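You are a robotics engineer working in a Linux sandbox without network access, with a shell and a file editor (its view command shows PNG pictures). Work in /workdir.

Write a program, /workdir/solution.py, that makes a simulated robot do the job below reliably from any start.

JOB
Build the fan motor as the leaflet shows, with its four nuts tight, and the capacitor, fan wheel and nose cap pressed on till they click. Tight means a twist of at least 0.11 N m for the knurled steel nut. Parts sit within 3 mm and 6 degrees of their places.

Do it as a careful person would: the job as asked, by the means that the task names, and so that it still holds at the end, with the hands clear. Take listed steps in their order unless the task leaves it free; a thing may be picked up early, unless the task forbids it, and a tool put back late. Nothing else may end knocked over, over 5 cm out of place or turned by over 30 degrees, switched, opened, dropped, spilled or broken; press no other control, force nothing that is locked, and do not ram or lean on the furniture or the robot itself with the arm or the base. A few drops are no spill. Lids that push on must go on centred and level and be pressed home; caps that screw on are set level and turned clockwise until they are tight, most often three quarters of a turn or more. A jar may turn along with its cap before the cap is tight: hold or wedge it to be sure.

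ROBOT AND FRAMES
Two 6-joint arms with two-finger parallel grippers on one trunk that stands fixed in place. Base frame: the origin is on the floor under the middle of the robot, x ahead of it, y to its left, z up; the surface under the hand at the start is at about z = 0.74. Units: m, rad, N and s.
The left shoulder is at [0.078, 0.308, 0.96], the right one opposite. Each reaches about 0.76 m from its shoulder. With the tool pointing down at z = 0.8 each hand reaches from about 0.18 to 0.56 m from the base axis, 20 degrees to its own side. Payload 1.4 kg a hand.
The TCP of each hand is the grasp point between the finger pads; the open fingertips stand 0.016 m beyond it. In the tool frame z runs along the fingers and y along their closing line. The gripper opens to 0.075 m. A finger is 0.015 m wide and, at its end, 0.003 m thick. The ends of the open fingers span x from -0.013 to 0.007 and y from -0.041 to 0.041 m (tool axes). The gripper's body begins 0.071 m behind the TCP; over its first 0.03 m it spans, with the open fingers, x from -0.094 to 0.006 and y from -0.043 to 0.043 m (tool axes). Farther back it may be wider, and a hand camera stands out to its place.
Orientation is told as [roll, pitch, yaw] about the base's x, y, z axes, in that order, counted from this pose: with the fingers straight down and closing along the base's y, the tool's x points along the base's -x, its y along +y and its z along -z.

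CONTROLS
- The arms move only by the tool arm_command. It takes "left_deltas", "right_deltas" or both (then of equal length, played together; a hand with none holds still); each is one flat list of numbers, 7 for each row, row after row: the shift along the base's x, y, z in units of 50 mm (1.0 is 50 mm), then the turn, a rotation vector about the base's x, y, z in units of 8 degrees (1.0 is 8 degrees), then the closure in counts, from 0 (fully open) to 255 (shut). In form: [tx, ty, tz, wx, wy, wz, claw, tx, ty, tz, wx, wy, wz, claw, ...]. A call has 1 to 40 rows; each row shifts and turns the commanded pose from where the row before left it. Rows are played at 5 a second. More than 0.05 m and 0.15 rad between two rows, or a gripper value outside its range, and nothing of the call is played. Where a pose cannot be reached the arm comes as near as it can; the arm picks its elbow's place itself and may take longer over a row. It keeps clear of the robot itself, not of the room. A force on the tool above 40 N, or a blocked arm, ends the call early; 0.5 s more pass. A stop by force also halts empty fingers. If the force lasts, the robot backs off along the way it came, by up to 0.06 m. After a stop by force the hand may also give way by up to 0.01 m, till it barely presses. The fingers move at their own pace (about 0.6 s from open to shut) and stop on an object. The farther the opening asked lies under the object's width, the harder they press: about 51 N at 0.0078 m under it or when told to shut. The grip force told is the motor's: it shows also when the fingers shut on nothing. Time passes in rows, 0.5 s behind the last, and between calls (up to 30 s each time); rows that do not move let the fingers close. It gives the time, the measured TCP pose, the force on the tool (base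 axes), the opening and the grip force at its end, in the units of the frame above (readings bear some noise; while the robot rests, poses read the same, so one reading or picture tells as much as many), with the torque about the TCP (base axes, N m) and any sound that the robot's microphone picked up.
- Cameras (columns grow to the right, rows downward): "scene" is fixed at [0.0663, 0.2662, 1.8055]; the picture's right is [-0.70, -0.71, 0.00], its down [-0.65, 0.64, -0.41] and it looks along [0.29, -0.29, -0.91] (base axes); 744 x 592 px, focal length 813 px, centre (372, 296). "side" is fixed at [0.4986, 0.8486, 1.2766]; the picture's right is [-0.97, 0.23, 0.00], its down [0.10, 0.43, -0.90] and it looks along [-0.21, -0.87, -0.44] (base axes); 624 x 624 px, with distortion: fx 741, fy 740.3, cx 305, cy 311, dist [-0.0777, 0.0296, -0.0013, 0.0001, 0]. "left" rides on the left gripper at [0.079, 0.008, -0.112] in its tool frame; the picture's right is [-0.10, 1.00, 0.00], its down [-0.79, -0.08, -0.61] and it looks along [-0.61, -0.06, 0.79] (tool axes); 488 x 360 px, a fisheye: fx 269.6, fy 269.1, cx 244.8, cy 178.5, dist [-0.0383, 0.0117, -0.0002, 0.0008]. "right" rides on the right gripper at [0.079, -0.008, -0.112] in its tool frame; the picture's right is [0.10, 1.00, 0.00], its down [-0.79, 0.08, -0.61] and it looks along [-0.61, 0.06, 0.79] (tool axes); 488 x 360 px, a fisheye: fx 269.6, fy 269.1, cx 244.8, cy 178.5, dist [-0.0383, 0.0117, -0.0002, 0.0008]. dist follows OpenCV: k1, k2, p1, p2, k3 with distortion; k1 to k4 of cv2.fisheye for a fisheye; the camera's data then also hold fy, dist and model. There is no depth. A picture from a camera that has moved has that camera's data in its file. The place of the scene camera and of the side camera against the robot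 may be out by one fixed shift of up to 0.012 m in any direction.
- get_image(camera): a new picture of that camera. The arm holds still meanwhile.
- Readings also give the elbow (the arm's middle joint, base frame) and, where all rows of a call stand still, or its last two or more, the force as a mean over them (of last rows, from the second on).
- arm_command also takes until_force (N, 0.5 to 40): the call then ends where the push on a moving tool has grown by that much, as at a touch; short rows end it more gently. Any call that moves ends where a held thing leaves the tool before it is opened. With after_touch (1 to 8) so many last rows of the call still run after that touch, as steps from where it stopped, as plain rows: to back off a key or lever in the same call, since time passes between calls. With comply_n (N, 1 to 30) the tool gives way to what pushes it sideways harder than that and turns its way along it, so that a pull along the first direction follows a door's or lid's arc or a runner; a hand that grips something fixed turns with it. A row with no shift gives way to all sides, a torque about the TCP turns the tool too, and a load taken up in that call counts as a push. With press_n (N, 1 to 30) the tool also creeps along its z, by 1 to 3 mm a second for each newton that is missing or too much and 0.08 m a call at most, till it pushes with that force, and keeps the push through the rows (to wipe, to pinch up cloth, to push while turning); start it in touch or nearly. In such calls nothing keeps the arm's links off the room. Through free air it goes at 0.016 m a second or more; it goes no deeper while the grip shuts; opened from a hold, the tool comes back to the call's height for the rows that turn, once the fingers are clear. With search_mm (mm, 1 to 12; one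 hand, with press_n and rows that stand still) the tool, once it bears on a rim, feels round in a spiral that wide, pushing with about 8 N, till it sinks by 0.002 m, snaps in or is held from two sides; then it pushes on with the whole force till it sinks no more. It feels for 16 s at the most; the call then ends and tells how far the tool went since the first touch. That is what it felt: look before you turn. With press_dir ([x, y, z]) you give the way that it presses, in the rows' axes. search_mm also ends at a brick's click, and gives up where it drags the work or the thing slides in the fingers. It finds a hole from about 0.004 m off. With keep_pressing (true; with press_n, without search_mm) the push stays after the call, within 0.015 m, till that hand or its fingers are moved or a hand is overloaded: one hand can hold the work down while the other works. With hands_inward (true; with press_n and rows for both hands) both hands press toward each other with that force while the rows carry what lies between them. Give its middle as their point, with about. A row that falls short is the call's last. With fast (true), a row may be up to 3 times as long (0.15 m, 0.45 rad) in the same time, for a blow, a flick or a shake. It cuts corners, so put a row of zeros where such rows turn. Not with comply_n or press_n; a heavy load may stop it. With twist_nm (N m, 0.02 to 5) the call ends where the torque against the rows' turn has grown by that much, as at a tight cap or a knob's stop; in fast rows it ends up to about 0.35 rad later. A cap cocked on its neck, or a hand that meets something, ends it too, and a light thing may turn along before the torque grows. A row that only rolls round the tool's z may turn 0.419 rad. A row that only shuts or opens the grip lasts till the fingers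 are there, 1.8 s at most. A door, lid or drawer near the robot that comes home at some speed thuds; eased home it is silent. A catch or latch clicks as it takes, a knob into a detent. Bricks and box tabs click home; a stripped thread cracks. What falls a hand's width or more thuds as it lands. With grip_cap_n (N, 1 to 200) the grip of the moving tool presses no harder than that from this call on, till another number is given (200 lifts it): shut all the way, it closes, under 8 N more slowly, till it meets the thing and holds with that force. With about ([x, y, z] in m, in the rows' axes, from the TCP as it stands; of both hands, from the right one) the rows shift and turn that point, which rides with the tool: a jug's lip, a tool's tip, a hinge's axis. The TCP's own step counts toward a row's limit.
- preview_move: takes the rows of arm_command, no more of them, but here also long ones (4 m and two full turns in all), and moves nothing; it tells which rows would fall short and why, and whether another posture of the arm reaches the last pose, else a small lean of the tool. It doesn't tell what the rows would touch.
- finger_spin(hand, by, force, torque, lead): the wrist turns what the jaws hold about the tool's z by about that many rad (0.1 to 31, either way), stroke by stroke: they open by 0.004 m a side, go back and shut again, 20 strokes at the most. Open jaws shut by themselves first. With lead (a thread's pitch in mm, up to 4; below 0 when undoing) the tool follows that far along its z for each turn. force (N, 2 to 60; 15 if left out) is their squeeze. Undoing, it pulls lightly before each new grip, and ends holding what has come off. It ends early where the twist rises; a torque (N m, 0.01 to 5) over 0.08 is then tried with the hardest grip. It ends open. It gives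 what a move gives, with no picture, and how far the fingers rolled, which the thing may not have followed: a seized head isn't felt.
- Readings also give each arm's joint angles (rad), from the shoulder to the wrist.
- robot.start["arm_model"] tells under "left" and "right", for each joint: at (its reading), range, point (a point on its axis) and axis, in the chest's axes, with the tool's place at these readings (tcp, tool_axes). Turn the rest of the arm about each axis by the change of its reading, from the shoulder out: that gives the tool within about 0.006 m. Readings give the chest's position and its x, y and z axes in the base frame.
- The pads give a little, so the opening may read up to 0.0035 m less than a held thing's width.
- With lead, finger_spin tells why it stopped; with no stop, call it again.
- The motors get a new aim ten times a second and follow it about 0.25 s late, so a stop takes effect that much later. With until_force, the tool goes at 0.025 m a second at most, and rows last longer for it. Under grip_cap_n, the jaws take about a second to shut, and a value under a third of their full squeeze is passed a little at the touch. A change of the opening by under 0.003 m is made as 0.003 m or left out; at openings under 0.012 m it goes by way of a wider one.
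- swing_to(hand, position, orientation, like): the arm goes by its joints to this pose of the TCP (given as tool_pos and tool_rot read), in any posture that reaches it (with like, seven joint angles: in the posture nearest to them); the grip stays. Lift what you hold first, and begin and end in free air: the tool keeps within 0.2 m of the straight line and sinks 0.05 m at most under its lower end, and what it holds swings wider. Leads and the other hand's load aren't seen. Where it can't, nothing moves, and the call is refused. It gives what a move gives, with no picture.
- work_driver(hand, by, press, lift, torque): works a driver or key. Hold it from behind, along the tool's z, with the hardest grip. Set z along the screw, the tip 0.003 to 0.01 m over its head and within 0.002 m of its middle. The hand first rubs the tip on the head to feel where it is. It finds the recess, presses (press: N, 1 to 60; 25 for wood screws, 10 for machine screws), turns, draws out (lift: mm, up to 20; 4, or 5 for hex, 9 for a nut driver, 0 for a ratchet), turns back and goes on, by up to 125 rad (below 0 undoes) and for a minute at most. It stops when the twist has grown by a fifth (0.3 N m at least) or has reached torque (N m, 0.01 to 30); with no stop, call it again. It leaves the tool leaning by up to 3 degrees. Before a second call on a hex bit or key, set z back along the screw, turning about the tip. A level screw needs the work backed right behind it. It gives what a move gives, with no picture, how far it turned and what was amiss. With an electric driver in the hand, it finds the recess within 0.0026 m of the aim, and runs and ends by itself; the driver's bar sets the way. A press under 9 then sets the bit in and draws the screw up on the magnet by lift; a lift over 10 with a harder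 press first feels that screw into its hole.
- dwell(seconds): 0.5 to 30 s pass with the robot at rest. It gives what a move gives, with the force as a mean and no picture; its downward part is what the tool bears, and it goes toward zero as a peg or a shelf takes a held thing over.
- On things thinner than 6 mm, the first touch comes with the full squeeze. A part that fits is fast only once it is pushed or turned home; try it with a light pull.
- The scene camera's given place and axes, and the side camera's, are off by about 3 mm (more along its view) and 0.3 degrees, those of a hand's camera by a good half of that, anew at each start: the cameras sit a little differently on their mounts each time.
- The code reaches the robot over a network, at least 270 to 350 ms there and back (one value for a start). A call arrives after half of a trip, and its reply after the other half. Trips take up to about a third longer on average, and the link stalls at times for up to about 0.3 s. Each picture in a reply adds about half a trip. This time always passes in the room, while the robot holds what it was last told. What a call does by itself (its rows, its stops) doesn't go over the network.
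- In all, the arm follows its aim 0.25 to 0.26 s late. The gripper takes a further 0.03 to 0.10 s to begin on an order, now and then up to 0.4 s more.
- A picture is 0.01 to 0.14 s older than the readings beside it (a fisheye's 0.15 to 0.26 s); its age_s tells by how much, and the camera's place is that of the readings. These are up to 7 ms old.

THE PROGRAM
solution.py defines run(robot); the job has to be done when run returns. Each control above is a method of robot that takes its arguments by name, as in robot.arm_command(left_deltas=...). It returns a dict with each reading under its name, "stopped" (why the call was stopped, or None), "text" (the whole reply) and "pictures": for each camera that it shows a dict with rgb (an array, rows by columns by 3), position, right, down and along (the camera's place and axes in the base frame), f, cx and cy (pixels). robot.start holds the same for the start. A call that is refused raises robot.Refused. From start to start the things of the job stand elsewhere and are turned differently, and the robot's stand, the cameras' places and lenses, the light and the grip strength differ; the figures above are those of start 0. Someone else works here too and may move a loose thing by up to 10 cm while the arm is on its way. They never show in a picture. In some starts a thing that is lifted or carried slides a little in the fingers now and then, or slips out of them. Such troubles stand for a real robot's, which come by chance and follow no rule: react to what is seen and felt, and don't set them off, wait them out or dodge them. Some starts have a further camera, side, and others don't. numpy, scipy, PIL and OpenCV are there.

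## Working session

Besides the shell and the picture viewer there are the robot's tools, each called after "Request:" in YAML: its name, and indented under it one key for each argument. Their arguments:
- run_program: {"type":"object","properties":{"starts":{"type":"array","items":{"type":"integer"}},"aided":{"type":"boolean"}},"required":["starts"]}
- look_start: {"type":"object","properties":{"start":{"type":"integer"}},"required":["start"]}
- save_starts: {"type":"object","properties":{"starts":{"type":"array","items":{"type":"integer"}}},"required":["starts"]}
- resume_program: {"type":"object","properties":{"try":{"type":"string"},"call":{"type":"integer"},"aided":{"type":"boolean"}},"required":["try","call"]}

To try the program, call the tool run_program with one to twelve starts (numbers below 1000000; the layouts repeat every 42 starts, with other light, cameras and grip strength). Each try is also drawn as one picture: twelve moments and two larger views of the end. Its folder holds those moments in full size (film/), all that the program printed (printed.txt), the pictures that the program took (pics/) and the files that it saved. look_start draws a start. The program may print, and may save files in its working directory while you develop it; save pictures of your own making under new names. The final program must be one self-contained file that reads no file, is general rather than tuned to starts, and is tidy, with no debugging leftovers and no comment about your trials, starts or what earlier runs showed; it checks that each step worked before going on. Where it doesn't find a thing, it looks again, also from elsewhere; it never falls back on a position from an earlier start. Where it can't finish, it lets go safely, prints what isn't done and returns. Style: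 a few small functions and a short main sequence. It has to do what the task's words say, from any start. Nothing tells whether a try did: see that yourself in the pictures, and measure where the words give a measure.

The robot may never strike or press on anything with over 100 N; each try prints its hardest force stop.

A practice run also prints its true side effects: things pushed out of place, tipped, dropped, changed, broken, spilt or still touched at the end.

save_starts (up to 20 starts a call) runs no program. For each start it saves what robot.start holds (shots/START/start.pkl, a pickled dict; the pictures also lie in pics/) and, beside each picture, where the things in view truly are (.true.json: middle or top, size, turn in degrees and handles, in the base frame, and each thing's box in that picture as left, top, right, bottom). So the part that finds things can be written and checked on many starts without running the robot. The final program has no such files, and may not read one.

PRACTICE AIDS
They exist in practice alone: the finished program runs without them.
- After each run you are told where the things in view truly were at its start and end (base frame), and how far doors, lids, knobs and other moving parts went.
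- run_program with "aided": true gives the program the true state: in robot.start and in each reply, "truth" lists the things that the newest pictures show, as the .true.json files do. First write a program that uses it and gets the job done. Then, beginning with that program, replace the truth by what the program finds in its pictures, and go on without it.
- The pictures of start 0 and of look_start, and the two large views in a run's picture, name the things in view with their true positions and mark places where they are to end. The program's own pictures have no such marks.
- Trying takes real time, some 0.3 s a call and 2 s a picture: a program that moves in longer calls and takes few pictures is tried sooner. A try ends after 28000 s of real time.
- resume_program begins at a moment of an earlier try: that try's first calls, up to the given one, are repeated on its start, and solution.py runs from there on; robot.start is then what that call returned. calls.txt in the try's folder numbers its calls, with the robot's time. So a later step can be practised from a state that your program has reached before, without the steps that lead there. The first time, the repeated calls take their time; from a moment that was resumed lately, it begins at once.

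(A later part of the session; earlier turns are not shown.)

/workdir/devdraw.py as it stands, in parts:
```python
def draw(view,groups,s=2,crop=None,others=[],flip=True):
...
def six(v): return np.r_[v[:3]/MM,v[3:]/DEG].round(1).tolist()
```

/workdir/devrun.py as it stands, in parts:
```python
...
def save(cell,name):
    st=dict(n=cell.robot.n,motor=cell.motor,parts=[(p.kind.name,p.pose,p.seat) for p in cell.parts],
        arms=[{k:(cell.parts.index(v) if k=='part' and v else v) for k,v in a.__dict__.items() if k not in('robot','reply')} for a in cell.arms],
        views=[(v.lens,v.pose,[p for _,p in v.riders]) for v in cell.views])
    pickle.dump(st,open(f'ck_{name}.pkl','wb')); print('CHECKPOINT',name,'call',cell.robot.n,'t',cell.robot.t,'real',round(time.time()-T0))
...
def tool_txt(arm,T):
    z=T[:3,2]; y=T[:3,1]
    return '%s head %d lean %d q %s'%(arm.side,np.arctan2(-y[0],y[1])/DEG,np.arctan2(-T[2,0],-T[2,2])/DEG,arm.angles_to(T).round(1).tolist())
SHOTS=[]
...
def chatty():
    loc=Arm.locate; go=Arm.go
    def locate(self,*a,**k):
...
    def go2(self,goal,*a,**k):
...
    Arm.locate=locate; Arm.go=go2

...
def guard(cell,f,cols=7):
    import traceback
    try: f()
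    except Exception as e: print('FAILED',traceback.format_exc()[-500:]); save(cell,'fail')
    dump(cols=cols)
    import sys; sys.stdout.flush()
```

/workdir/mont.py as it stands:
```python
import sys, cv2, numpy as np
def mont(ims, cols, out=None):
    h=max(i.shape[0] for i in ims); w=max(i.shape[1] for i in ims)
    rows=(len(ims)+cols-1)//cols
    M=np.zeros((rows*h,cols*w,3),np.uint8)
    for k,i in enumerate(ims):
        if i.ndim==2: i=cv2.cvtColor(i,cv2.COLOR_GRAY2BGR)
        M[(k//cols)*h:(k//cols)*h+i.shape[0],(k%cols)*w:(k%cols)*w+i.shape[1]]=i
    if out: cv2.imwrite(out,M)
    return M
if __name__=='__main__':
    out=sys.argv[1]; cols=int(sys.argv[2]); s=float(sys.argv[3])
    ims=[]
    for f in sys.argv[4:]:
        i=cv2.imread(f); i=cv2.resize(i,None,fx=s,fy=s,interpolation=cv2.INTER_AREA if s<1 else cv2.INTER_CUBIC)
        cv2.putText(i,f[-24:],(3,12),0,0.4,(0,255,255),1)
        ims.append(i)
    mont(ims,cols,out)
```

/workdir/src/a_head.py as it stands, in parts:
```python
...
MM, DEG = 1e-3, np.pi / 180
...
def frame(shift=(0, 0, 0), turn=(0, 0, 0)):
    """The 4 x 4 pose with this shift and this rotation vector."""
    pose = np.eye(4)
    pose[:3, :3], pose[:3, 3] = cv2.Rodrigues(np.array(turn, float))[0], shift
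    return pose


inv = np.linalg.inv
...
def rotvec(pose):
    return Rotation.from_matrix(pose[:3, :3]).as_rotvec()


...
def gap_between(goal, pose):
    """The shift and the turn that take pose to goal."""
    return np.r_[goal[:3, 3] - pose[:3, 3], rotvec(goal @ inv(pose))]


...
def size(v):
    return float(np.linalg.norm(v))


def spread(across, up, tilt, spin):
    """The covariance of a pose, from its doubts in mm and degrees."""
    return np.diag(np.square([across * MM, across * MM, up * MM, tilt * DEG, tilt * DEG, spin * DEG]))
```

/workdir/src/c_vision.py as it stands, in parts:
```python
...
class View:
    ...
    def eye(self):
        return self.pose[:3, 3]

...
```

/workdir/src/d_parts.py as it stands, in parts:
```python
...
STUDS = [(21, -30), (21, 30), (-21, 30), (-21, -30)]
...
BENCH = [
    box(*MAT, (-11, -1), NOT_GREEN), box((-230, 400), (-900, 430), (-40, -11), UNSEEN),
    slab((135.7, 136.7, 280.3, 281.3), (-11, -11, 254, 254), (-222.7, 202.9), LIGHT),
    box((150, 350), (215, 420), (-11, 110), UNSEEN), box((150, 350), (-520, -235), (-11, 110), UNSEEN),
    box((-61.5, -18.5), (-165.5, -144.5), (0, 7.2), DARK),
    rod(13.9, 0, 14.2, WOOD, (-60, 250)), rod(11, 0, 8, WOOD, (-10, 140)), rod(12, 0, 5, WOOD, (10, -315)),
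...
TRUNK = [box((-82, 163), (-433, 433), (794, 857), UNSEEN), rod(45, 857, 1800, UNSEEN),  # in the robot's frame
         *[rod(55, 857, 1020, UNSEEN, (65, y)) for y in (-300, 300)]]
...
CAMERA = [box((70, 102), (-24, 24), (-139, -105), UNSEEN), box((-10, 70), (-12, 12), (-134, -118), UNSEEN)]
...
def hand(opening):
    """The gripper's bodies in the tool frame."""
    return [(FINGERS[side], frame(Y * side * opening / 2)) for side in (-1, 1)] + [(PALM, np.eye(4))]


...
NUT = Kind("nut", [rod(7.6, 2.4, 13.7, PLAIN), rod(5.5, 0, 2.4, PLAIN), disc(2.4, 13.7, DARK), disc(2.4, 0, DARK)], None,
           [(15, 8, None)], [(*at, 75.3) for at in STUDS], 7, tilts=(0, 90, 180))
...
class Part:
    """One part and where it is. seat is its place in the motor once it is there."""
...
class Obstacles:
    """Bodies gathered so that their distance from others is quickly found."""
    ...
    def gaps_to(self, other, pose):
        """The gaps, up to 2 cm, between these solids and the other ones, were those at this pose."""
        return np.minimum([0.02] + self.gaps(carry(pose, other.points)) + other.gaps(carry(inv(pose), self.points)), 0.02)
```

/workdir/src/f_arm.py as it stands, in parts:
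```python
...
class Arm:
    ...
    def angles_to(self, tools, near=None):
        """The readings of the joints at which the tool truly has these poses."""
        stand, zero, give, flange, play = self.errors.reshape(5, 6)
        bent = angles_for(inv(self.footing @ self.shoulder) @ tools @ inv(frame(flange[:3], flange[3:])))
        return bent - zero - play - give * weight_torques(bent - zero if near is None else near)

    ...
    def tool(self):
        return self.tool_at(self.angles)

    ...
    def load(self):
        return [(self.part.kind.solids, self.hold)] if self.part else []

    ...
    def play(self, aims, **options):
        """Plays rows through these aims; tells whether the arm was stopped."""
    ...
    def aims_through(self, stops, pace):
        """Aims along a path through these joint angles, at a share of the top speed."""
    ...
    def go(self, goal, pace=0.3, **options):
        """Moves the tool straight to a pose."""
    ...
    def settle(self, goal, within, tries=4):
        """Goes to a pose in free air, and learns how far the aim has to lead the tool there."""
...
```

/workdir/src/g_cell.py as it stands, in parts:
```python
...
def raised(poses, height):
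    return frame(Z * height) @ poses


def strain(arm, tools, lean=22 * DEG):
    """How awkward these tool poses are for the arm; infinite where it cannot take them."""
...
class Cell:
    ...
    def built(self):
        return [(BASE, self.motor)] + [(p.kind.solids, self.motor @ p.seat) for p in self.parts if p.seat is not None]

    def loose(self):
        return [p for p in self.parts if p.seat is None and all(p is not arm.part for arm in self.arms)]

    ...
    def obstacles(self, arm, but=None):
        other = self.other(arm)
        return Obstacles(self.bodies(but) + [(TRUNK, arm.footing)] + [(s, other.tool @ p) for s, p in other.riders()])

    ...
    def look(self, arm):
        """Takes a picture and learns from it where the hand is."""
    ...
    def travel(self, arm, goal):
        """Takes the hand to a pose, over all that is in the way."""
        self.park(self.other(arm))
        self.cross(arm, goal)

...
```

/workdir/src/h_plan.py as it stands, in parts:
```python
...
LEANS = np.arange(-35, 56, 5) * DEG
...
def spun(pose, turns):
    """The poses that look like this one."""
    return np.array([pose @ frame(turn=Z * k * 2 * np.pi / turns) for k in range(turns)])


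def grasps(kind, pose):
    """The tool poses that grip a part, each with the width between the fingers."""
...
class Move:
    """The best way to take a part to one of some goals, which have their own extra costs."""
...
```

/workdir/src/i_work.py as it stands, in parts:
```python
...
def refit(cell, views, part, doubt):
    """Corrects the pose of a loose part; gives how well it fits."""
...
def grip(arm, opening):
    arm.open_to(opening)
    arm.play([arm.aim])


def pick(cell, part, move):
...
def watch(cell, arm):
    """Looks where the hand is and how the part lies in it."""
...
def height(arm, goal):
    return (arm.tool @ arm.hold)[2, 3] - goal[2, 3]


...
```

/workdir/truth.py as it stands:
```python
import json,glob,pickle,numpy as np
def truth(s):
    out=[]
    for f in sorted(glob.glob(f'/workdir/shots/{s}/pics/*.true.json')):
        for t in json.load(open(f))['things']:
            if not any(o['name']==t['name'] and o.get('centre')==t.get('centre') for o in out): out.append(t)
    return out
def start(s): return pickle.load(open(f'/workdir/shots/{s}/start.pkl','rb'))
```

```bash
cd /workdir && cat src/h_plan.py src/i_work.py devrun.py x4.py devdraw.py dev.py build.py
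```

```text
# ---------------------------------------------------------------- choosing a grasp

LEANS = np.arange(-35, 56, 5) * DEG
TIPS = np.array([(0.007, 0, 0.016), (-0.0055, 0, 0.016)])
PINCH = np.array([-0.001, 0, 0.009])
SPARE = (0.012, 0.006)  # how much wider than a part the fingers open to take it and to let it go


def spun(pose, turns):
    """The poses that look like this one."""
    return np.array([pose @ frame(turn=Z * k * 2 * np.pi / turns) for k in range(turns)])


def grasps(kind, pose):
    """The tool poses that grip a part, each with the width between the fingers."""
    found = []
    for width, height, axis in kind.grips:
        if axis is None and abs(pose[2, 2]) > 0.8:
            axes = spun(pose, ROUND)[:, :3, 1]
        else:
            axes = np.outer((1, -1), unit(np.cross(pose[:3, 2], Z)) if axis is None else pose[:3, :3] @ axis)
        for across, lean in itertools.product(axes[np.abs(axes[:, 2]) < 0.3], LEANS):
            tool, back = np.eye(4), unit(np.cross(Z, across))
            tool[:3, :3] = np.c_[back, across, np.cross(back, across)] @ frame(turn=-Y * lean)[:3, :3]
            rise = (tool[2, :3] @ (PINCH - TIPS).T).max() - 0.0055
            tool[:3, 3] = carry(pose, Z * height) - tool[:3, :3] @ PINCH + Z * rise
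            found.append((tool, width))
    return np.array([tool for tool, _ in found]).reshape(-1, 4, 4), [width for _, width in found]


def crowding(world, bodies, poses):
    """A cost that grows as the bodies, at these poses, come near to things; infinite where they touch."""
    gaps = np.concatenate([world.gaps_to(bodies, pose) for pose in poses])
    return np.inf if gaps.min() < 0.3 * MM else 3 * np.exp(-gaps / (1.5 * MM)).sum() / len(poses) + np.exp(-gaps.min() / (5 * MM))


def strains(arm, kind, pose, goals):
    """The grasps of a part, the tool's poses at the goals, and how awkward each pair of them is."""
    picks, widths = grasps(kind, pose)
    places = goals[:, None] @ inv(pose) @ picks
    cost = strain(arm, picks) + strain(arm, raised(picks, 0.03)) + strain(arm, places)
    return picks, widths, places, cost + strain(arm, raised(places, kind.depth + 0.01))


class Move:
    """The best way to take a part to one of some goals, which have their own extra costs."""

    def __init__(self, cell, part, goals, extras=0):
        self.cost, kind = np.inf, part.kind
        for arm in cell.arms:
            picks, widths, places, costs = strains(arm, kind, part.pose, goals)
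            costs = costs + np.reshape(extras, (-1, 1))
            worlds = [Obstacles(cell.bodies(but) + [(TRUNK, arm.footing)]) for but in (None, part)]
            hands = {width: [Obstacles(hand(width + spare) + [(CAMERA, np.eye(4))]) for spare in SPARE] for width in set(widths)}
            memory = {}

            def near(stage, tool, width):
                key = (stage, width, (tool * 1e4).round().astype(int).tobytes())
                if key not in memory:
                    memory[key] = crowding(worlds[stage], hands[width][stage], [tool, raised(tool, 0.015)])
                return memory[key]

            for g, k in zip(*np.unravel_index(np.argsort(costs, axis=None), costs.shape)):
                if costs[g, k] >= self.cost:
                    break
                cost = costs[g, k] + near(0, picks[k], widths[k])
                if cost < self.cost and (cost := cost + near(1, places[g, k], widths[k])) < self.cost:
                    self.cost, self.arm, self.width, self.goal = cost, arm, widths[k], g
                    self.hold = inv(picks[k]) @ part.pose


# ---------------------------------------------------------------- taking and setting down

def refit(cell, views, part, doubt):
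    """Corrects the pose of a loose part; gives how well it fits."""
    fit = Fit(views, [part.body], doubt, part.middle, cell.bodies(but=part))
    log('refit',part.kind.name,'q %.2f n %d'%(fit.quality,fit.count),six(fit.step))
    if fit.quality > 0.3:
        part.pose = fit.motion @ part.pose
    return fit.quality


def grip(arm, opening):
    arm.open_to(opening)
    arm.play([arm.aim])


def pick(cell, part, move):
    arm, kind = move.arm, part.kind
    top = carry(part.pose, kind.corners)[:, 2].max()
    grasp = part.pose @ inv(move.hold)
    over = max(0.03, top + 0.03 - grasp[2, 3])
    grip(arm, min(arm.opening, move.width + SPARE[0]))
    cell.travel(arm, raised(grasp, over))
    grip(arm, move.width + SPARE[0])
    views, first = nearest(cell.views, part.middle, 3), part.pose
    views.append(cell.look(arm))
    refit(cell, views, part, spread(2, 0.3, 1, 3))
    arm.settle(raised(part.pose @ inv(move.hold), 0.012), MM)
    views.append(cell.look(arm))
    refit(cell, views, part, spread(1, 0.3, 1, 2))
    arm.settle(part.pose @ inv(move.hold), MM)
    views.append(cell.look(arm))
    refit(cell, views, part, spread(1, 0.3, 1, 2))
    grip(arm, move.width - 3.5 * MM if kind is FELT else 0)
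    log('gap %.1f force %.1f'%(arm.opening*1000,arm.reply[arm.side+'_grip_force']))
    view = cell.look(arm)
    refit(cell, [view], part, spread(1, 0.3, 1, 2))
    arm.part, arm.hold = part, inv(arm.tool) @ part.pose
    log('hold off plan',six(gap_between(arm.hold,move.hold)))
    low = arm.tool
    arm.go(raised(low, 0.012))
    if arm.tool[2, 3] < low[2, 3] + 0.004:
        raise Trouble("the %s does not come up" % kind.name)
    arm.settle(raised(low, 0.025), 2 * MM)
    watch(cell, arm)


def watch(cell, arm):
    """Looks where the hand is and how the part lies in it."""
    view = cell.look(arm)
    part = arm.part
    part.pose = arm.tool @ arm.hold
    refit(cell, [view], part, spread(0.5, 0.5, 1, 1))
    arm.hold = inv(arm.tool) @ part.pose
    SHOTS.append(draw(view,[[part.body],cell.built()],2.5,(carry(part.pose,0*Z) if part.kind is not ROTOR else part.middle,45,45),[]))


def height(arm, goal):
    return (arm.tool @ arm.hold)[2, 3] - goal[2, 3]


def insert(cell, arm, goal, off=np.zeros(3)):
    part = arm.part
    kind = part.kind

    def above(h):
        return raised(frame(off) @ goal @ inv(arm.hold), h)

    cell.travel(arm, above(kind.depth + 0.015))
    watch(cell, arm)
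    arm.settle(above(kind.depth + 0.005), MM)
    watch(cell, arm)
    arm.settle(above(kind.depth + 0.002), 0.4 * MM)
    watch(cell, arm)
    log('part off',six(gap_between(part.pose,goal)))
    arm.go(above(kind.depth - 0.005), pace=0.03)
    log('height',height(arm,goal)*1000-kind.depth*1000)
    if height(arm, goal) > kind.depth - 0.0025:
        watch(cell, arm)
        log('part off',six(gap_between(part.pose,goal)))
        arm.press(6, -Z, search_mm=4)
        log(arm.reply['text'])
    else:
        arm.go(above(kind.drop), pace=0.08)
    watch(cell, arm)
    log('part off',six(gap_between(part.pose,goal)))


def let_go(cell, arm, width):
    arm.lead = np.zeros(6)
    arm.go(arm.tool)
    grip(arm, width + SPARE[1])
    arm.part = None


import pickle, time, os
np.set_printoptions(suppress=True,linewidth=200)
T0=time.time()
class Spy:
    def __init__(s,r,n=0): s._r=r; s.n=n; s.start=r.start; s.Refused=r.Refused; s.t=0
    def __getattr__(s,name):
        f=getattr(s._r,name)
        def g(**k):
            s.n+=1; out=f(**k); s.t=out.get('time',s.t); return out
        return g
KINDS={k.name:k for k in STEPS}
def save(cell,name):
    st=dict(n=cell.robot.n,motor=cell.motor,parts=[(p.kind.name,p.pose,p.seat) for p in cell.parts],
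        arms=[{k:(cell.parts.index(v) if k=='part' and v else v) for k,v in a.__dict__.items() if k not in('robot','reply')} for a in cell.arms],
        views=[(v.lens,v.pose,[p for _,p in v.riders]) for v in cell.views])
    pickle.dump(st,open(f'ck_{name}.pkl','wb')); print('CHECKPOINT',name,'call',cell.robot.n,'t',cell.robot.t,'real',round(time.time()-T0))
def load(robot,path,cls=None):
    st=pickle.load(open(path,'rb')); cls=cls or Cell; cell=cls.__new__(cls); cell.robot=Spy(robot,st['n']); cell.motor=st['motor']; cell.parts=[]
    for n,pose,seat in st['parts']: p=Part(KINDS[n],pose); p.seat=seat; cell.parts.append(p)
    cell.arms=[]
    for d in st['arms']:
        a=Arm.__new__(Arm); a.__dict__.update(d); a.robot=cell.robot; a.reply={}; a.__dict__.setdefault('lead',np.zeros(6))
        if a.part is not None: a.part=cell.parts[a.part]
        cell.arms.append(a)
    cell.views=[View(p,pose,[(s_,r) for (s_,_),r in zip(hand(.0752),rid)]) for p,pose,rid in st['views']]
    return cell
def tool_txt(arm,T):
    z=T[:3,2]; y=T[:3,1]
    return '%s head %d lean %d q %s'%(arm.side,np.arctan2(-y[0],y[1])/DEG,np.arctan2(-T[2,0],-T[2,2])/DEG,arm.angles_to(T).round(1).tolist())
SHOTS=[]
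LOG=open('log.txt','w') if 'dev' not in globals() else None
def log(*a): print(*a,file=LOG,flush=True)
def nearest(vs,p,n):
    c=[(size(p-v.eye),k) for k,v in enumerate(vs) if v.shows(p[None])[0] and not hidden(v.hand,v.eye,p[None])[0]]
    return [vs[k] for _,k in sorted(c)[:n]]
def dump(name='shots.png',cols=5):
    if not SHOTS: return
    h=max(i.shape[0] for i in SHOTS); w=max(i.shape[1] for i in SHOTS); M=np.zeros(((len(SHOTS)+cols-1)//cols*h,cols*w,3),np.uint8)
    for k,i in enumerate(SHOTS): M[k//cols*h:k//cols*h+i.shape[0],k%cols*w:k%cols*w+i.shape[1]]=i
    cv2.imwrite(name,M)
def chatty():
    loc=Arm.locate; go=Arm.go
    def locate(self,*a,**k):
        fit,st=loc(self,*a,**k); log('   look q %.2f n %d'%(fit.quality,fit.count),six(fit.step)); return fit,st
    def go2(self,goal,*a,**k):
        r=go(self,goal,*a,**k); log('   go miss',six(gap_between(goal,self.tool)),'lag',six(gap_between(self.aim,self.reading))[:3],'F',self.reply[self.side+'_force'],self.reply['stopped'] or ''); return r
    Arm.locate=locate; Arm.go=go2

def do_part(cell,kind,k=0,off=np.zeros(3),seat=None):
    print('=====',kind.name); log('=====',kind.name)
    part=[p for p in cell.loose() if p.kind is kind][0]; seat=kind.seats[k] if seat is None else seat
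    goals=spun(seat,kind.turns); m=Move(cell,part,raised(cell.motor@goals,kind.drop)); arm=m.arm; goal=goals[m.goal]
    print('%.1f'%m.cost,tool_txt(m.arm,part.pose@inv(m.hold)),'->',tool_txt(m.arm,goal@inv(m.hold)))
    pick(cell,part,m); insert(cell,arm,cell.motor@goal,off)
    let_go(cell,arm,m.width); part.seat=goal
    arm.go(raised(arm.tool,.025)); v=cell.look(arm); part.pose=cell.motor@goal
    f=Fit([v],[part.body],spread(1,1.5,2,2),part.middle,[b for b in cell.built() if b[1] is not None and b[0] is not kind.solids]); print('seated q %.2f'%f.quality,f.count,six(f.step))
    SHOTS.append(draw(v,[cell.built()],2.5,(carry(part.pose,0*Z) if part.kind is not ROTOR else part.middle,45,45),[]))
    save(cell,kind.name.split()[-1]+str(k))

def quiet_end():
    import sys; sys.stdout.flush()
    print('.\n'*1200)

def guard(cell,f,cols=7):
    import traceback
    try: f()
    except Exception as e: print('FAILED',traceback.format_exc()[-500:]); save(cell,'fail')
    dump(cols=cols)
    import sys; sys.stdout.flush()
def run(robot):
    cell=load(robot,'/workdir/runs/016_start0/ck_rotor0.pkl'); chatty()
    for p in cell.parts:
        if p.seat is not None: p.seat[2,3]=p.kind.seats[0][2,3]
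    a=cell.arms[0]; a.lead=np.zeros(6); a.aim=frame(np.array([3.2,-5.0,2.5])*MM)@a.aim
    def f():
        do_part(cell,COLLAR)
        for k,off in enumerate([0*X,X*.0025,Y*.0015,0*X]): do_part(cell,SLEEVE,k,off)
        do_part(cell,PLATE)
    guard(cell,f,8)
def draw(view,groups,s=2,crop=None,others=[],flip=True):
    im=cv2.resize(np.ascontiguousarray(view.lens['rgb'][...,::-1]),None,fx=s,fy=s,interpolation=cv2.INTER_CUBIC)
    for n,bodies in enumerate(groups):
        if not bodies: continue
        P,N,K=view.outline(bodies,others)
        for p in view.project(P): cv2.circle(im,(int(((p[0]+.5)*s-.5)*16),int(((p[1]+.5)*s-.5)*16)),12,[(255,0,255),(0,255,0),(255,255,0),(0,0,255)][n%4],-1,cv2.LINE_AA,4)
    if crop is not None:
        (u,v),w,h=view.project(np.array(crop[0])),crop[1],crop[2]
        u=int(np.clip(u,w,488-w)); v=int(np.clip(v,h,360-h)); im=im[int((v-h)*s):int((v+h)*s),int((u-w)*s):int((u+w)*s)]
    return np.ascontiguousarray(im[::-1,::-1]) if flip else im
def six(v): return np.r_[v[:3]/MM,v[3:]/DEG].round(1).tolist()
dev=True
import glob, pickle, sys, time
from mont import mont
for f in sorted(glob.glob('/workdir/src/*.py')): exec(compile(open(f).read(),f,'exec'),globals())
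exec(open('/workdir/devdraw.py').read())
from truth import *
import warnings; warnings.simplefilter('ignore')
SURVEYS=[30,45,48,49,57,58,60,61,67,70,73,78,83]
def survey(s):
    f=glob.glob(f'runs/00[89]_start{s}/survey.pkl')[0]
    out,arms=pickle.load(open(f,'rb'))
    return [View(p,pose,[(s_,r) for (s_,_),r in zip(hand(.0752),rid)]) for p,pose,rid in out],arms
def bench_of(s):
    f=[t for t in truth(s%42) if 'felt' in t['name']][0]['centre']; return np.array([f[0]+.01,f[1]-.14,.751])
def nearest(vs,p,n):
    c=[(size(p-v.eye),k) for k,v in enumerate(vs) if v.shows(p[None])[0] and not hidden(v.hand,v.eye,p[None])[0]]
    return [vs[k] for _,k in sorted(c)[:n]]
NAMES={'bush':BUSH,'felt':FELT,'core':CORE,'rotor':ROTOR,'collar':COLLAR,'sleeve':SLEEVE,'plate':PLATE,'nut':NUT,'capac':CAPACITOR,'fan':FAN}
def true_parts(s):
    return [([k for n,k in NAMES.items() if n in t['name']][0],np.array(t['centre'])-bench_of(s),t['tilt'],t['yaw']) for t in truth(s%42)]
exec(open('/workdir/devrun.py').read())
import sys,glob
s=''.join(open(f).read() for f in sorted(glob.glob('/workdir/src/*.py')))
for f in sys.argv[1:]: s+='\n'+open(f).read()
open('/workdir/solution.py','w').write(s.rstrip()+'\n'); compile(s,'solution.py','exec')
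```

View /workdir/start0/pics/000_scene.png

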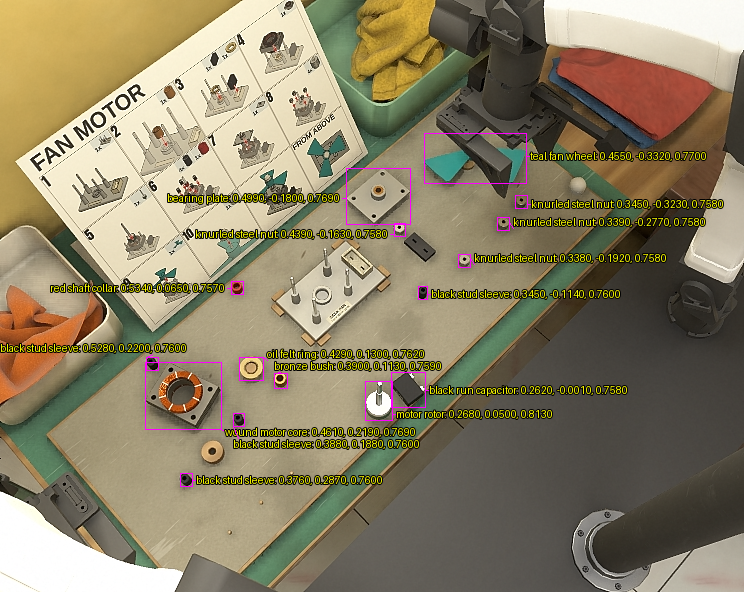

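```bash
cd /workdir && ls runs runs/017_start0 v | head -120; python3 -c "
from truth import *
for t in truth(0): print(t)
" | cut -c1-400; tail -5 runs/017_start0/calls.txt
```

```text
runs:
004_start0
005_start0
006_start0
007_start0
008_start30
009_start45
009_start48
009_start49
009_start57
009_start58
009_start60
009_start61
009_start67
009_start70
009_start73
009_start78
009_start83
010_start0
011_start0
012_start0
013_start0
014_start0
015_start0
016_start0
017_start0

runs/017_start0:
calls.txt
ck_collar0.pkl
ck_plate0.pkl
ck_sleeve0.pkl
ck_sleeve1.pkl
ck_sleeve2.pkl
ck_sleeve3.pkl
film
film.png
log.txt
pics
printed.txt
shots.png
solution.py

v:
a.png
b.png
found30.pkl
found45.pkl
found48.pkl
found49.pkl
found57.pkl
found58.pkl
found60.pkl
found61.pkl
found67.pkl
found70.pkl
found73.pkl
found78.pkl
found83.pkl
m30no.png
m30nu.png
m30ro.png
m48no.png
m48nu.png
m48ro.png
m_left.png
m_right.png
{'name': 'bronze bush', 'centre': [0.39, 0.113, 0.759], 'size': [0.016, 0.016, 0.016], 'yaw': -14.0, 'tilt': 0, 'foot_top_z': [0.751, 0.767], 'box': [69, 168, 81, 181]}
{'name': 'oil felt ring', 'centre': [0.429, 0.13, 0.762], 'size': [0.031, 0.031, 0.006], 'yaw': -90.0, 'tilt': 0, 'foot_top_z': [0.759, 0.765], 'box': [82, 184, 98, 201]}
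{'name': 'wound motor core', 'centre': [0.461, 0.219, 0.769], 'size': [0.076, 0.058, 0.036], 'yaw': -161.0, 'tilt': 0, 'foot_top_z': [0.751, 0.787], 'box': [109, 181, 144, 213]}
{'name': 'motor rotor', 'centre': [0.268, 0.05, 0.813], 'size': [0.034, 0.034, 0.124], 'yaw': -2.0, 'tilt': 0, 'foot_top_z': [0.751, 0.875], 'box': [-21, 109, 30, 154]}
{'name': 'red shaft collar', 'centre': [0.534, 0.065, 0.757], 'size': [0.015, 0.015, 0.013], 'yaw': -142.0, 'tilt': 0, 'foot_top_z': [0.751, 0.764], 'box': [84, 229, 94, 239]}
{'name': 'black stud sleeve', 'centre': [0.376, 0.287, 0.76], 'size': [0.012, 0.012, 0.018], 'yaw': 177.0, 'tilt': 0, 'foot_top_z': [0.751, 0.769], 'box': [156, 148, 167, 161]}
{'name': 'black stud sleeve', 'centre': [0.388, 0.188, 0.76], 'size': [0.012, 0.012, 0.018], 'yaw': 121.0, 'tilt': 0, 'foot_top_z': [0.751, 0.769], 'box': [102, 163, 113, 175]}
{'name': 'black stud sleeve', 'centre': [0.528, 0.22, 0.76], 'size': [0.012, 0.012, 0.018], 'yaw': -109.0, 'tilt': 0, 'foot_top_z': [0.751, 0.769]}
{'name': 'black stud sleeve', 'centre': [0.345, -0.114, 0.76], 'size': [0.012, 0.012, 0.018], 'yaw': 4.0, 'tilt': 0, 'foot_top_z': [0.751, 0.769], 'box': [-7, 163, 2, 173]}
{'name': 'bearing plate', 'centre': [0.499, -0.18, 0.769], 'size': [0.076, 0.058, 0.016], 'yaw': -90.0, 'tilt': 0, 'foot_top_z': [0.761, 0.777], 'box': [1, 212, 29, 236]}
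{'name': 'knurled steel nut', 'centre': [0.439, -0.163, 0.758], 'size': [0.015, 0.015, 0.014], 'yaw': -180.0, 'tilt': 0, 'foot_top_z': [0.751, 0.765], 'box': [3, 200, 10, 208]}
{'name': 'knurled steel nut', 'centre': [0.338, -0.192, 0.758], 'size': [0.015, 0.015, 0.014], 'yaw': -153.0, 'tilt': 0, 'foot_top_z': [0.751, 0.765], 'box': [-22, 165, -15, 174]}
{'name': 'knurled steel nut', 'centre': [0.339, -0.277, 0.758], 'size': [0.015, 0.015, 0.014], 'yaw': -167.0, 'tilt': 0, 'foot_top_z': [0.751, 0.765], 'box': [-35, 170, -28, 178]}
{'name': 'knurled steel nut', 'centre': [0.345, -0.323, 0.758], 'size': [0.015, 0.015, 0.014], 'yaw': 122.0, 'tilt': 0, 'foot_top_z': [0.751, 0.765], 'box': [-40, 174, -34, 182]}
{'name': 'black run capacitor', 'centre': [0.262, -0.001, 0.758], 'size': [0.015, 0.037, 0.033], 'yaw': -169.0, 'tilt': 90, 'foot_top_z': [0.751, 0.766], 'box': [-1, 108, 15, 130]}
{'name': 'teal fan wheel', 'centre': [0.455, -0.332, 0.77], 'size': [0.135, 0.154, 0.026], 'yaw': 81.0, 'tilt': 5, 'foot_top_z': [0.75, 0.79], 'box': [-39, 187, -2, 235]}
389 724.0 s get_image
390 726.2 s arm_command
391 728.8 s arm_command
392 730.1 s arm_command
393 730.5 s get_image
```

```bash
cd /workdir
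cat > t22.py <<'E'
from dev import *
class R: 
    start=None; Refused=Exception
cell=load(R,'runs/017_start0/ck_plate0.pkl')
print([ (p.kind.name,p.seat is not None) for p in cell.parts])
for k in range(4): 
    p=Part(NUT,NUT.seats[k]); p.seat=NUT.seats[k]
fing=Obstacles(hand(.015+.007)+[(CAMERA,np.eye(4))])
for dx,dy in [(0,0),(.1,0),(-.05,-.15),(.1,-.15)]:
  print('B',.439+dx,-.01+dy)
  for arm in cell.arms:
    st=arm.stand.copy(); arm.stand=frame((-dx,-dy,0))@st
    for k in range(4):
        others=[(NUT.solids,NUT.seats[j]) for j in range(4) if j!=k]
        world=Obstacles([(BENCH,np.eye(4))]+cell.built()+others+[(TRUNK,arm.footing)])
        picks=grasps(NUT,NUT.seats[k])[0].reshape(24,-1,4,4)
        c=strain(arm,picks); best=[]
        for l in range(len(LEANS)):
            ok=np.array([np.isfinite(c[h,l]) and world.gaps_to(fing,picks[h,l]).min()>1.5*MM for h in range(24)])
            s=''.join('#' if o else '.' for o in ok); run=max(len(x) for x in (s+s).split('.'))
            if run>1: best.append('%d:%d'%(round(LEANS[l]/DEG),(run-1)*15))
        print('  ',arm.side,STUDS[k],' '.join(best))
    arm.stand=st
E
time python3 t22.py
```

```text
[('bearing plate', True), ('felt ring', True), ('fan wheel', False), ('core', True), ('bronze bush', True), ('red collar', True), ('sleeve', True), ('sleeve', True), ('sleeve', True), ('sleeve', True), ('capacitor', False), ('rotor', True), ('nut', False), ('nut', False), ('nut', False), ('nut', False), ('nose cap', False)]
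B 0.439 -0.01
   left (21, -30) -30:30 -25:30 -20:30 -15:15 -10:15 -5:15 0:15 5:15 10:165 15:75 20:45 25:30 30:30 35:30 40:15 45:15 50:15 55:15
   left (21, 30) -35:15 -30:15 -25:30 -20:30 -15:30 -10:45 -5:45 0:90 5:75 10:75 15:60 20:45 25:120 30:120 35:120 40:105 45:105 50:105 55:105
   left (-21, 30) -35:45 -30:30 -25:45 -20:45 -15:45 -10:45 -5:60 0:60 5:60 10:30 15:30 20:60 25:180 30:180 35:180 40:195 45:180 50:165 55:165
   left (-21, -30) -35:30 -30:30 -25:30 -20:30 -15:45 -10:45 -5:60 0:60 5:135 10:75 15:60 20:105 25:105 30:90 35:90 40:105 45:105 50:105 55:90
   right (21, -30) -35:30 -30:30 -25:45 -20:45 -15:30 -10:45 -5:60 0:120 5:120 10:135 15:60 20:45 25:120 30:120 35:120 40:105 45:105 50:105 55:105
   right (21, 30) -30:15 -25:15 -20:15 -15:15 -10:15 -5:15 0:30 5:45 10:105 15:75 20:45 25:30 30:30 35:30 40:30 45:30 50:30 55:30
   right (-21, 30) -35:30 -30:30 -25:30 -20:45 -15:45 -10:45 -5:45 0:135 5:135 10:75 15:60 20:45 25:105 30:105 35:90 40:105 45:105 50:105 55:105
   right (-21, -30) -35:45 -30:45 -25:45 -20:45 -15:45 -10:45 -5:45 0:45 5:60 10:30 15:30 20:135 25:180 30:180 35:180 40:195 45:165 50:165 55:165
B 0.539 -0.01
   left (21, -30) 30:15 35:15 40:15 45:15 50:15
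   left (21, 30) 25:60 30:60 35:75 40:75 45:75 50:75 55:75
   left (-21, 30) -35:15 -30:15 -25:15 -20:15 -15:15 -10:15 -5:15 15:15 20:60 25:135 30:150 35:150 40:150 45:150 50:150 55:150
   left (-21, -30) 25:45 30:60 35:60 40:75 45:90 50:90 55:90
   right (21, -30) 20:45 25:60 30:75 35:75 40:75 45:75 50:75 55:75
   right (21, 30) 30:15 35:15 40:15 45:15 50:15 55:15
   right (-21, 30) 20:45 25:60 30:75 35:75 40:90 45:90 50:90 55:90
   right (-21, -30) -35:15 -30:15 -25:15 -20:15 -15:15 -10:15 -5:15 0:15 5:15 10:30 15:30 20:135 25:150 30:150 35:150 40:150 45:150 50:150 55:150
B 0.389 -0.16
   left (21, -30) 30:15 35:15 40:15 45:15 50:15
   left (21, 30) 15:30 20:45 25:105 30:105 35:105 40:105 45:105 50:105 55:105
   left (-21, 30) -35:15 -30:30 -25:30 -20:30 -15:15 -10:15 -5:15 0:30 5:30 10:45 15:30 20:60 25:165 30:165 35:165 40:165 45:150 50:150 55:150
   left (-21, -30) 25:30 30:30 35:45 40:60 45:60 50:60 55:60
   right (21, -30) -35:60 -30:75 -25:90 -20:150 -15:150 -10:150 -5:135 0:135 5:135 10:150 15:75 20:45 25:105 30:105 35:90 40:90 45:90 50:90 55:75
   right (21, 30) -35:45 -30:60 -25:75 -20:90 -15:195 -10:195 -5:180 0:180 5:135 10:105 15:75 20:45 25:60 30:60 35:45 40:45 45:45 50:45 55:45
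   right (-21, 30) -35:60 -30:75 -25:135 -20:135 -15:120 -10:120 -5:135 0:135 5:120 10:60 15:45 20:45 25:120 30:105 35:105 40:120 45:120 50:105 55:105
   right (-21, -30) -35:60 -30:90 -25:90 -20:75 -15:75 -10:75 -5:60 0:60 5:75 10:30 15:30 20:135 25:165 30:165 35:165 40:165 45:165 50:165 55:150
B 0.539 -0.16
   left (21, -30) 50:15
   left (21, 30) 40:15 45:60 50:60 55:75
   left (-21, 30) 35:30 40:60 45:90 50:90 55:90
   left (-21, -30) 45:30 50:45 55:45
   right (21, -30) -35:15 -30:15 -25:30 -20:30 -15:30 -10:30 -5:30 0:45 5:75 10:150 15:75 20:45 25:90 30:90 35:90 40:75 45:75 50:75 55:75
   right (21, 30) -35:15 -30:15 -25:15 -20:15 -15:15 -10:15 -5:15 0:15 5:15 10:60 15:75 20:45 25:45 30:45 35:45 40:45 45:45 50:45 55:45
   right (-21, 30) -35:15 -30:30 -25:30 -20:30 -15:30 -10:45 -5:60 0:90 5:120 10:60 15:30 20:60 25:120 30:120 35:120 40:135 45:120 50:120 55:120
   right (-21, -30) -35:30 -30:30 -25:45 -20:45 -15:45 -10:60 -5:75 0:75 5:75 10:30 15:30 20:135 25:165 30:150 35:150 40:165 45:165 50:165 55:150
real	0m44.061s
user	0m42.716s
sys	0m0.419s
```

```bash
cd /workdir && cat > x5.py <<'E'
def run(robot):
    cell=load(robot,'/workdir/runs/017_start0/ck_plate0.pkl'); chatty()
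    def f():
        arm=cell.arms[1]; seat=NUT.seats[3]
        part=min([p for p in cell.loose() if p.kind is NUT],key=lambda p:size(p.middle-np.array([-.1,-.18,0])))
        cell.arms=cell.arms; goals=spun(seat,24)
        global LEANS
        LEANS=np.array([30])*DEG
        m=Move(cell,part,raised(cell.motor@goals,NUT.depth)); arm=m.arm; goal=cell.motor@goals[m.goal]
        print('%.1f'%m.cost,tool_txt(m.arm,part.pose@inv(m.hold)),'->',tool_txt(m.arm,goal@inv(m.hold)))
        pick(cell,part,m)
        above=lambda h: raised(goal@inv(arm.hold),h)
        cell.travel(arm,above(.022)); watch(cell,arm)
        arm.settle(above(.012),MM); watch(cell,arm)
        arm.settle(above(.009),.4*MM); watch(cell,arm)
        print('part off',six(gap_between(part.pose,goal)))
        save(cell,'nuthover')
        for h in (7,5,3,1,-1,-3):
            arm.go(above(h*MM),pace=.03); print(h,'height %.2f'%(height(arm,goal)*1000),arm.reply['right_force'],arm.reply['right_moment'])
        watch(cell,arm); print('part off',six(gap_between(part.pose,goal)))
        save(cell,'nutdown')
    guard(cell,f,5)
E
python3 build.py devdraw.py devrun.py x5.py
```

```text
(no output)
```

Request:
resume_program:
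  try: "runs/017_start0"
  call: 393

```text
start 0: the program ran to its end; ended at 789 s after 40 calls; force stops 0; side effects: fan nut1 is still touched; picture: runs/018_start0/film.png
truly, at the start (base frame, m): bronze bush middle [0.39, 0.113, 0.759], turned -14.0 degrees; oil felt ring middle [0.429, 0.13, 0.762], turned -90.0 degrees; wound motor core middle [0.461, 0.219, 0.769], turned -161.0 degrees; motor rotor middle [0.268, 0.05, 0.813], turned -2.0 degrees; red shaft collar middle [0.534, 0.065, 0.757], turned -142.0 degrees; black stud sleeve middle [0.376, 0.287, 0.76], turned 177.0 degrees; black stud sleeve middle [0.388, 0.188, 0.76], turned 121.0 degrees; black stud sleeve middle [0.528, 0.22, 0.76], turned -109.0 degrees; black stud sleeve middle [0.345, -0.114, 0.76], turned 4.0 degrees; bearing plate middle [0.499, -0.18, 0.769], turned -90.0 degrees; knurled steel nut middle [0.439, -0.163, 0.758], turned -180.0 degrees; knurled steel nut middle [0.338, -0.192, 0.758], turned -153.0 degrees; knurled steel nut middle [0.339, -0.277, 0.758], turned -167.0 degrees; knurled steel nut middle [0.345, -0.323, 0.758], turned 122.0 degrees; black run capacitor middle [0.262, -0.001, 0.758], turned -169.0 degrees; teal fan wheel middle [0.455, -0.332, 0.77], turned 81.0 degrees
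truly, at the end (base frame, m): wound motor core middle [0.439, -0.009, 0.796], turned 90.0 degrees; motor rotor middle [0.439, -0.01, 0.825], turned 11.0 degrees; red shaft collar middle [0.439, -0.01, 0.813], turned -156.0 degrees; black stud sleeve middle [0.418, 0.021, 0.814], turned 116.0 degrees; black stud sleeve middle [0.46, -0.039, 0.814], turned 91.0 degrees; black stud sleeve middle [0.418, -0.039, 0.814], turned -95.0 degrees; black stud sleeve middle [0.469, 0.118, 0.757], turned 17.0 degrees; bearing plate middle [0.439, -0.01, 0.831], turned -90.0 degrees; knurled steel nut middle [0.439, -0.163, 0.758], turned -180.0 degrees; knurled steel nut middle [0.418, -0.039, 0.839], turned -156.0 degrees; knurled steel nut middle [0.339, -0.277, 0.758], turned -167.0 degrees; knurled steel nut middle [0.345, -0.323, 0.758], turned 122.0 degrees; black run capacitor middle [0.262, -0.001, 0.758], turned -23.0 degrees; teal fan wheel middle [0.456, -0.332, 0.77], turned 81.0 degrees; white nose cap middle [0.304, -0.405, 0.761], turned -141.0 degrees; motor bracket middle [0.439, -0.027, 0.792], turned -90.0 degrees
2.2 right head 44 lean 29 q [0.3, 0.2, 1.0, -0.2, 0.2, -0.4] -> right head 44 lean 30 q [0.6, 0.4, 0.3, 0.3, 0.0, -0.1]
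part off [0.4, 0.1, 7.6, -0.3, -0.0, 0.1]
CHECKPOINT nuthover call 426 t 777.4 real 428
7 height 6.46 [1.8, 0.7, 0.3] [-0.05, 0.07, 0.01]
5 height 4.97 [0.9, 0.7, 0.2] [-0.02, 0.09, 0.02]
3 height 4.67 [-2.7, -1.6, 4.8] [-0.04, 0.07, 0.07]
1 height 3.97 [-3.1, -2.4, 10.4] [0.0, 0.14, 0.0]
-1 height 3.64 [-4.0, -4.3, 11.8] [-0.12, 0.19, 0.04]
-3 height 3.16 [-8.6, -7.2, 16.3] [0.02, 0.08, 0.06]
part off [0.7, 0.3, 4.7, -0.6, 0.0, 0.2]
CHECKPOINT nutdown call 433 t 788.7 real 459
```

```bash
cd /workdir && cat > x6.py <<'E'
def around(tool,centre,angle): return frame(centre,Z*angle)@frame(-centre)@tool
def run(robot):
    cell=load(robot,'/workdir/runs/018_start0/ck_nutdown.pkl'); chatty()
    def f():
        arm=cell.arms[1]; part=arm.part; goal=cell.motor@NUT.seats[3]
        base=raised(part.pose@inv(arm.hold),-.0045); c=goal[:3,3]
        world=cell.obstacles(arm,but=part); fing=Obstacles(hand(.022)+[(CAMERA,np.eye(4))])
        print([(a,round(world.gaps_to(fing,around(arm.tool,c,a*DEG)).min()*1000),round(float(strain(arm,around(arm.tool,c,a*DEG))),1)) for a in range(-105,110,15)])
        def tell(t): 
            r=arm.reply; print(t,'h %.2f'%(height(arm,goal)*1000),'xy',((arm.tool@arm.hold)[:2,3]*1000-c[:2]*1000).round(1),'gap %.1f'%(arm.opening*1000),r['right_force'],r['right_moment'],r['stopped'],[l for l in r['text'].split('\n') if 'sound' in l or 'heard' in l])
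        for a in (0,-15,-30,-45,-60):
            arm.go(around(base,c,a*DEG),pace=.1); tell(a)
        print(arm.reply['text'])
        watch(cell,arm); print('part off',six(gap_between(part.pose,goal)))
        arm.go(raised(around(base,c,-60*DEG),.012),pace=.1); tell('pull')
        watch(cell,arm); print('part off',six(gap_between(part.pose,goal)))
    guard(cell,f,5)
E
python3 build.py devdraw.py devrun.py x6.py
```

```text
(no output)
```

Request:
resume_program:
  try: "runs/018_start0"
  call: 433

```text
start 0: the program ran to its end; ended at 801 s after 8 calls; force stops 0; side effects: fan nut1 is still touched; picture: runs/019_start0/film.png
truly, at the start (base frame, m): bronze bush middle [0.39, 0.113, 0.759], turned -14.0 degrees; oil felt ring middle [0.429, 0.13, 0.762], turned -90.0 degrees; wound motor core middle [0.461, 0.219, 0.769], turned -161.0 degrees; motor rotor middle [0.268, 0.05, 0.813], turned -2.0 degrees; red shaft collar middle [0.534, 0.065, 0.757], turned -142.0 degrees; black stud sleeve middle [0.376, 0.287, 0.76], turned 177.0 degrees; black stud sleeve middle [0.388, 0.188, 0.76], turned 121.0 degrees; black stud sleeve middle [0.528, 0.22, 0.76], turned -109.0 degrees; black stud sleeve middle [0.345, -0.114, 0.76], turned 4.0 degrees; bearing plate middle [0.499, -0.18, 0.769], turned -90.0 degrees; knurled steel nut middle [0.439, -0.163, 0.758], turned -180.0 degrees; knurled steel nut middle [0.338, -0.192, 0.758], turned -153.0 degrees; knurled steel nut middle [0.339, -0.277, 0.758], turned -167.0 degrees; knurled steel nut middle [0.345, -0.323, 0.758], turned 122.0 degrees; black run capacitor middle [0.262, -0.001, 0.758], turned -169.0 degrees; teal fan wheel middle [0.455, -0.332, 0.77], turned 81.0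 degrees
truly, at the end (base frame, m): wound motor core middle [0.439, -0.007, 0.798], turned 90.0 degrees; motor rotor middle [0.438, -0.007, 0.827], turned 11.0 degrees; red shaft collar middle [0.438, -0.008, 0.815], turned -156.0 degrees; black stud sleeve middle [0.417, 0.023, 0.815], turned 116.0 degrees; black stud sleeve middle [0.417, -0.037, 0.817], turned -95.0 degrees; black stud sleeve middle [0.469, 0.119, 0.757], turned 17.0 degrees; bearing plate middle [0.438, -0.007, 0.833], turned -89.0 degrees; knurled steel nut middle [0.439, -0.163, 0.758], turned -180.0 degrees; knurled steel nut middle [0.417, -0.036, 0.841], turned 142.0 degrees; knurled steel nut middle [0.339, -0.277, 0.758], turned -167.0 degrees; knurled steel nut middle [0.345, -0.323, 0.758], turned 122.0 degrees; black run capacitor middle [0.262, -0.001, 0.758], turned -164.0 degrees; teal fan wheel middle [0.456, -0.332, 0.77], turned 81.0 degrees; white nose cap middle [0.304, -0.405, 0.761], turned -141.0 degrees; motor bracket middle [0.438, -0.025, 0.795], turned -90.0 degrees; grey job board middle [0.399, -0.02, 0.753], turned -90.0 degrees
[(-105, 2, 2.0), (-90, 5, 1.1), (-75, 4, 0.9), (-60, 5, 0.7), (-45, 6, 0.6), (-30, 5, 0.5), (-15, 5, 0.4), (0, 5, 0.4), (15, 5, 0.4), (30, 4, 0.5), (45, 5, 0.6), (60, 5, 0.8), (75, 5, 1.0), (90, 4, 2.0), (105, 5, inf)]
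0 h 5.04 xy [0.9 0.6] gap 13.2 [-3.2, -3.2, 12.5] [-0.13, 0.15, 0.01] None []
-15 h 4.79 xy [0.7 1. ] gap 13.2 [-1.1, -3.2, 11.8] [0.12, 0.29, 0.08] None []
-30 h 4.55 xy [0.9 0.5] gap 13.6 [-6.2, -6.1, 8.1] [0.29, 0.15, 0.1] None []
-45 h 4.64 xy [1.3 0.1] gap 13.6 [-5.0, -5.8, 3.2] [0.41, -0.14, 0.08] None []
-60 h 4.81 xy [1.8 0.5] gap 13.6 [-3.6, -5.4, 1.2] [0.39, 0.01, 0.06] None []
time: 797.6
left_tool_pos: [0.2883, 0.4317, 1.004]
left_tool_rot: [-0.028, -0.22, 0.468]
left_force: [0.2, -0.3, -0.5]
left_moment: [0.0, 0.01, 0.0]
left_finger_gap: 0.0176
left_grip_force: 0.3
left_joint angles: [-0.539, -0.063, 0.0, 1.777, 1.211, 1.527, -0.068]
left_elbow: [0.0631, 0.302, 1.223]
right_tool_pos: [0.4083, -0.0242, 0.8561]
right_tool_rot: [-0.035, -0.667, -0.241]
right_force: [-3.6, -5.4, 1.2]
right_moment: [0.39, 0.01, 0.06]
right_finger_gap: 0.0136
right_grip_force: 50.1
right_joint angles: [0.81, 0.541, 0.0, 1.689, 0.572, 2.159, 0.96]
right_elbow: [0.1682, -0.1871, 1.1859]
right joints allow a turn about the tool's z of: [1.047, -3.142]
chest position: [0.0, 0.0001, 0.9602]
chest axes: [[1.0, 0.0, 0.0], [0.0, 1.0, 0.0], [0.0, 0.0, 1.0]]
part off [1.5, -0.5, 4.9, -2.5, -2.9, -59.6]
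pull h 10.77 xy [1. 3.] gap 13.2 [10.5, 9.0, -10.6] [-0.03, -0.13, -0.01] None []
part off [0.8, 2.9, 10.5, -2.1, -1.8, -59.6]
```

```bash
cd /workdir && cat > x6.py <<'E'
def around(tool,centre,angle): return frame(centre,Z*angle)@frame(-centre)@tool
def run(robot):
    cell=load(robot,'/workdir/runs/018_start0/ck_nutdown.pkl'); chatty()
    def f():
        arm=cell.arms[1]; part=arm.part; goal=cell.motor@NUT.seats[3]; hold=arm.hold
        base=raised(part.pose@inv(arm.hold),-.002); c=goal[:3,3]
        def tell(t): 
            r=arm.reply; T=arm.tool; print(t,'head %.1f'%(np.arctan2(-T[0,1],T[1,1])/DEG),'h %.2f'%((T@hold)[2,3]*1000-75.3),'xy',((T@hold)[:2,3]*1000-c[:2]*1000).round(1),'gap %.1f'%(arm.opening*1000),r['right_force'],r['right_moment'],r['stopped'] or '',[l for l in r['text'].split('\n') if ':' not in l or 'sound' in l] or '')
        def turn(a0,a1,**k):
            n=int(abs(a1-a0)/15)+1
            return arm.play(arm.aims_through([arm.angles_to(around(base,c,a*DEG)) for a in np.linspace(a0,a1,n)[1:]],.3),**k)
        arm.go(base); turn(0,-60); tell('first'); a=-60
        for k in range(18):
            grip(arm,.022); arm.part=None
            turn(a,60); v=cell.look(arm); refit(cell,[v],part,spread(.3,1.5,.3,.1)); 
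            if k%2==0: SHOTS.append(draw(v,[[part.body],cell.built()],2.5,(part.middle,45,45),[]))
            h=part.pose[2,3]; base=frame((*c[:2],h))@frame(turn=rotvec(base@hold))@inv(hold)
            arm.settle(around(base,c,60*DEG),.7*MM,2); save(cell,'s%d'%k) if k>5 else 0
            grip(arm,0); 
            st=turn(60,-75,twist_nm=.15); tell('%d nut %.2f'%(k,h*1000)); a=-75
            if st: break
        save(cell,'tight')
    guard(cell,f,5)
E
python3 build.py devdraw.py devrun.py x6.py
```

```text
(no output)
```

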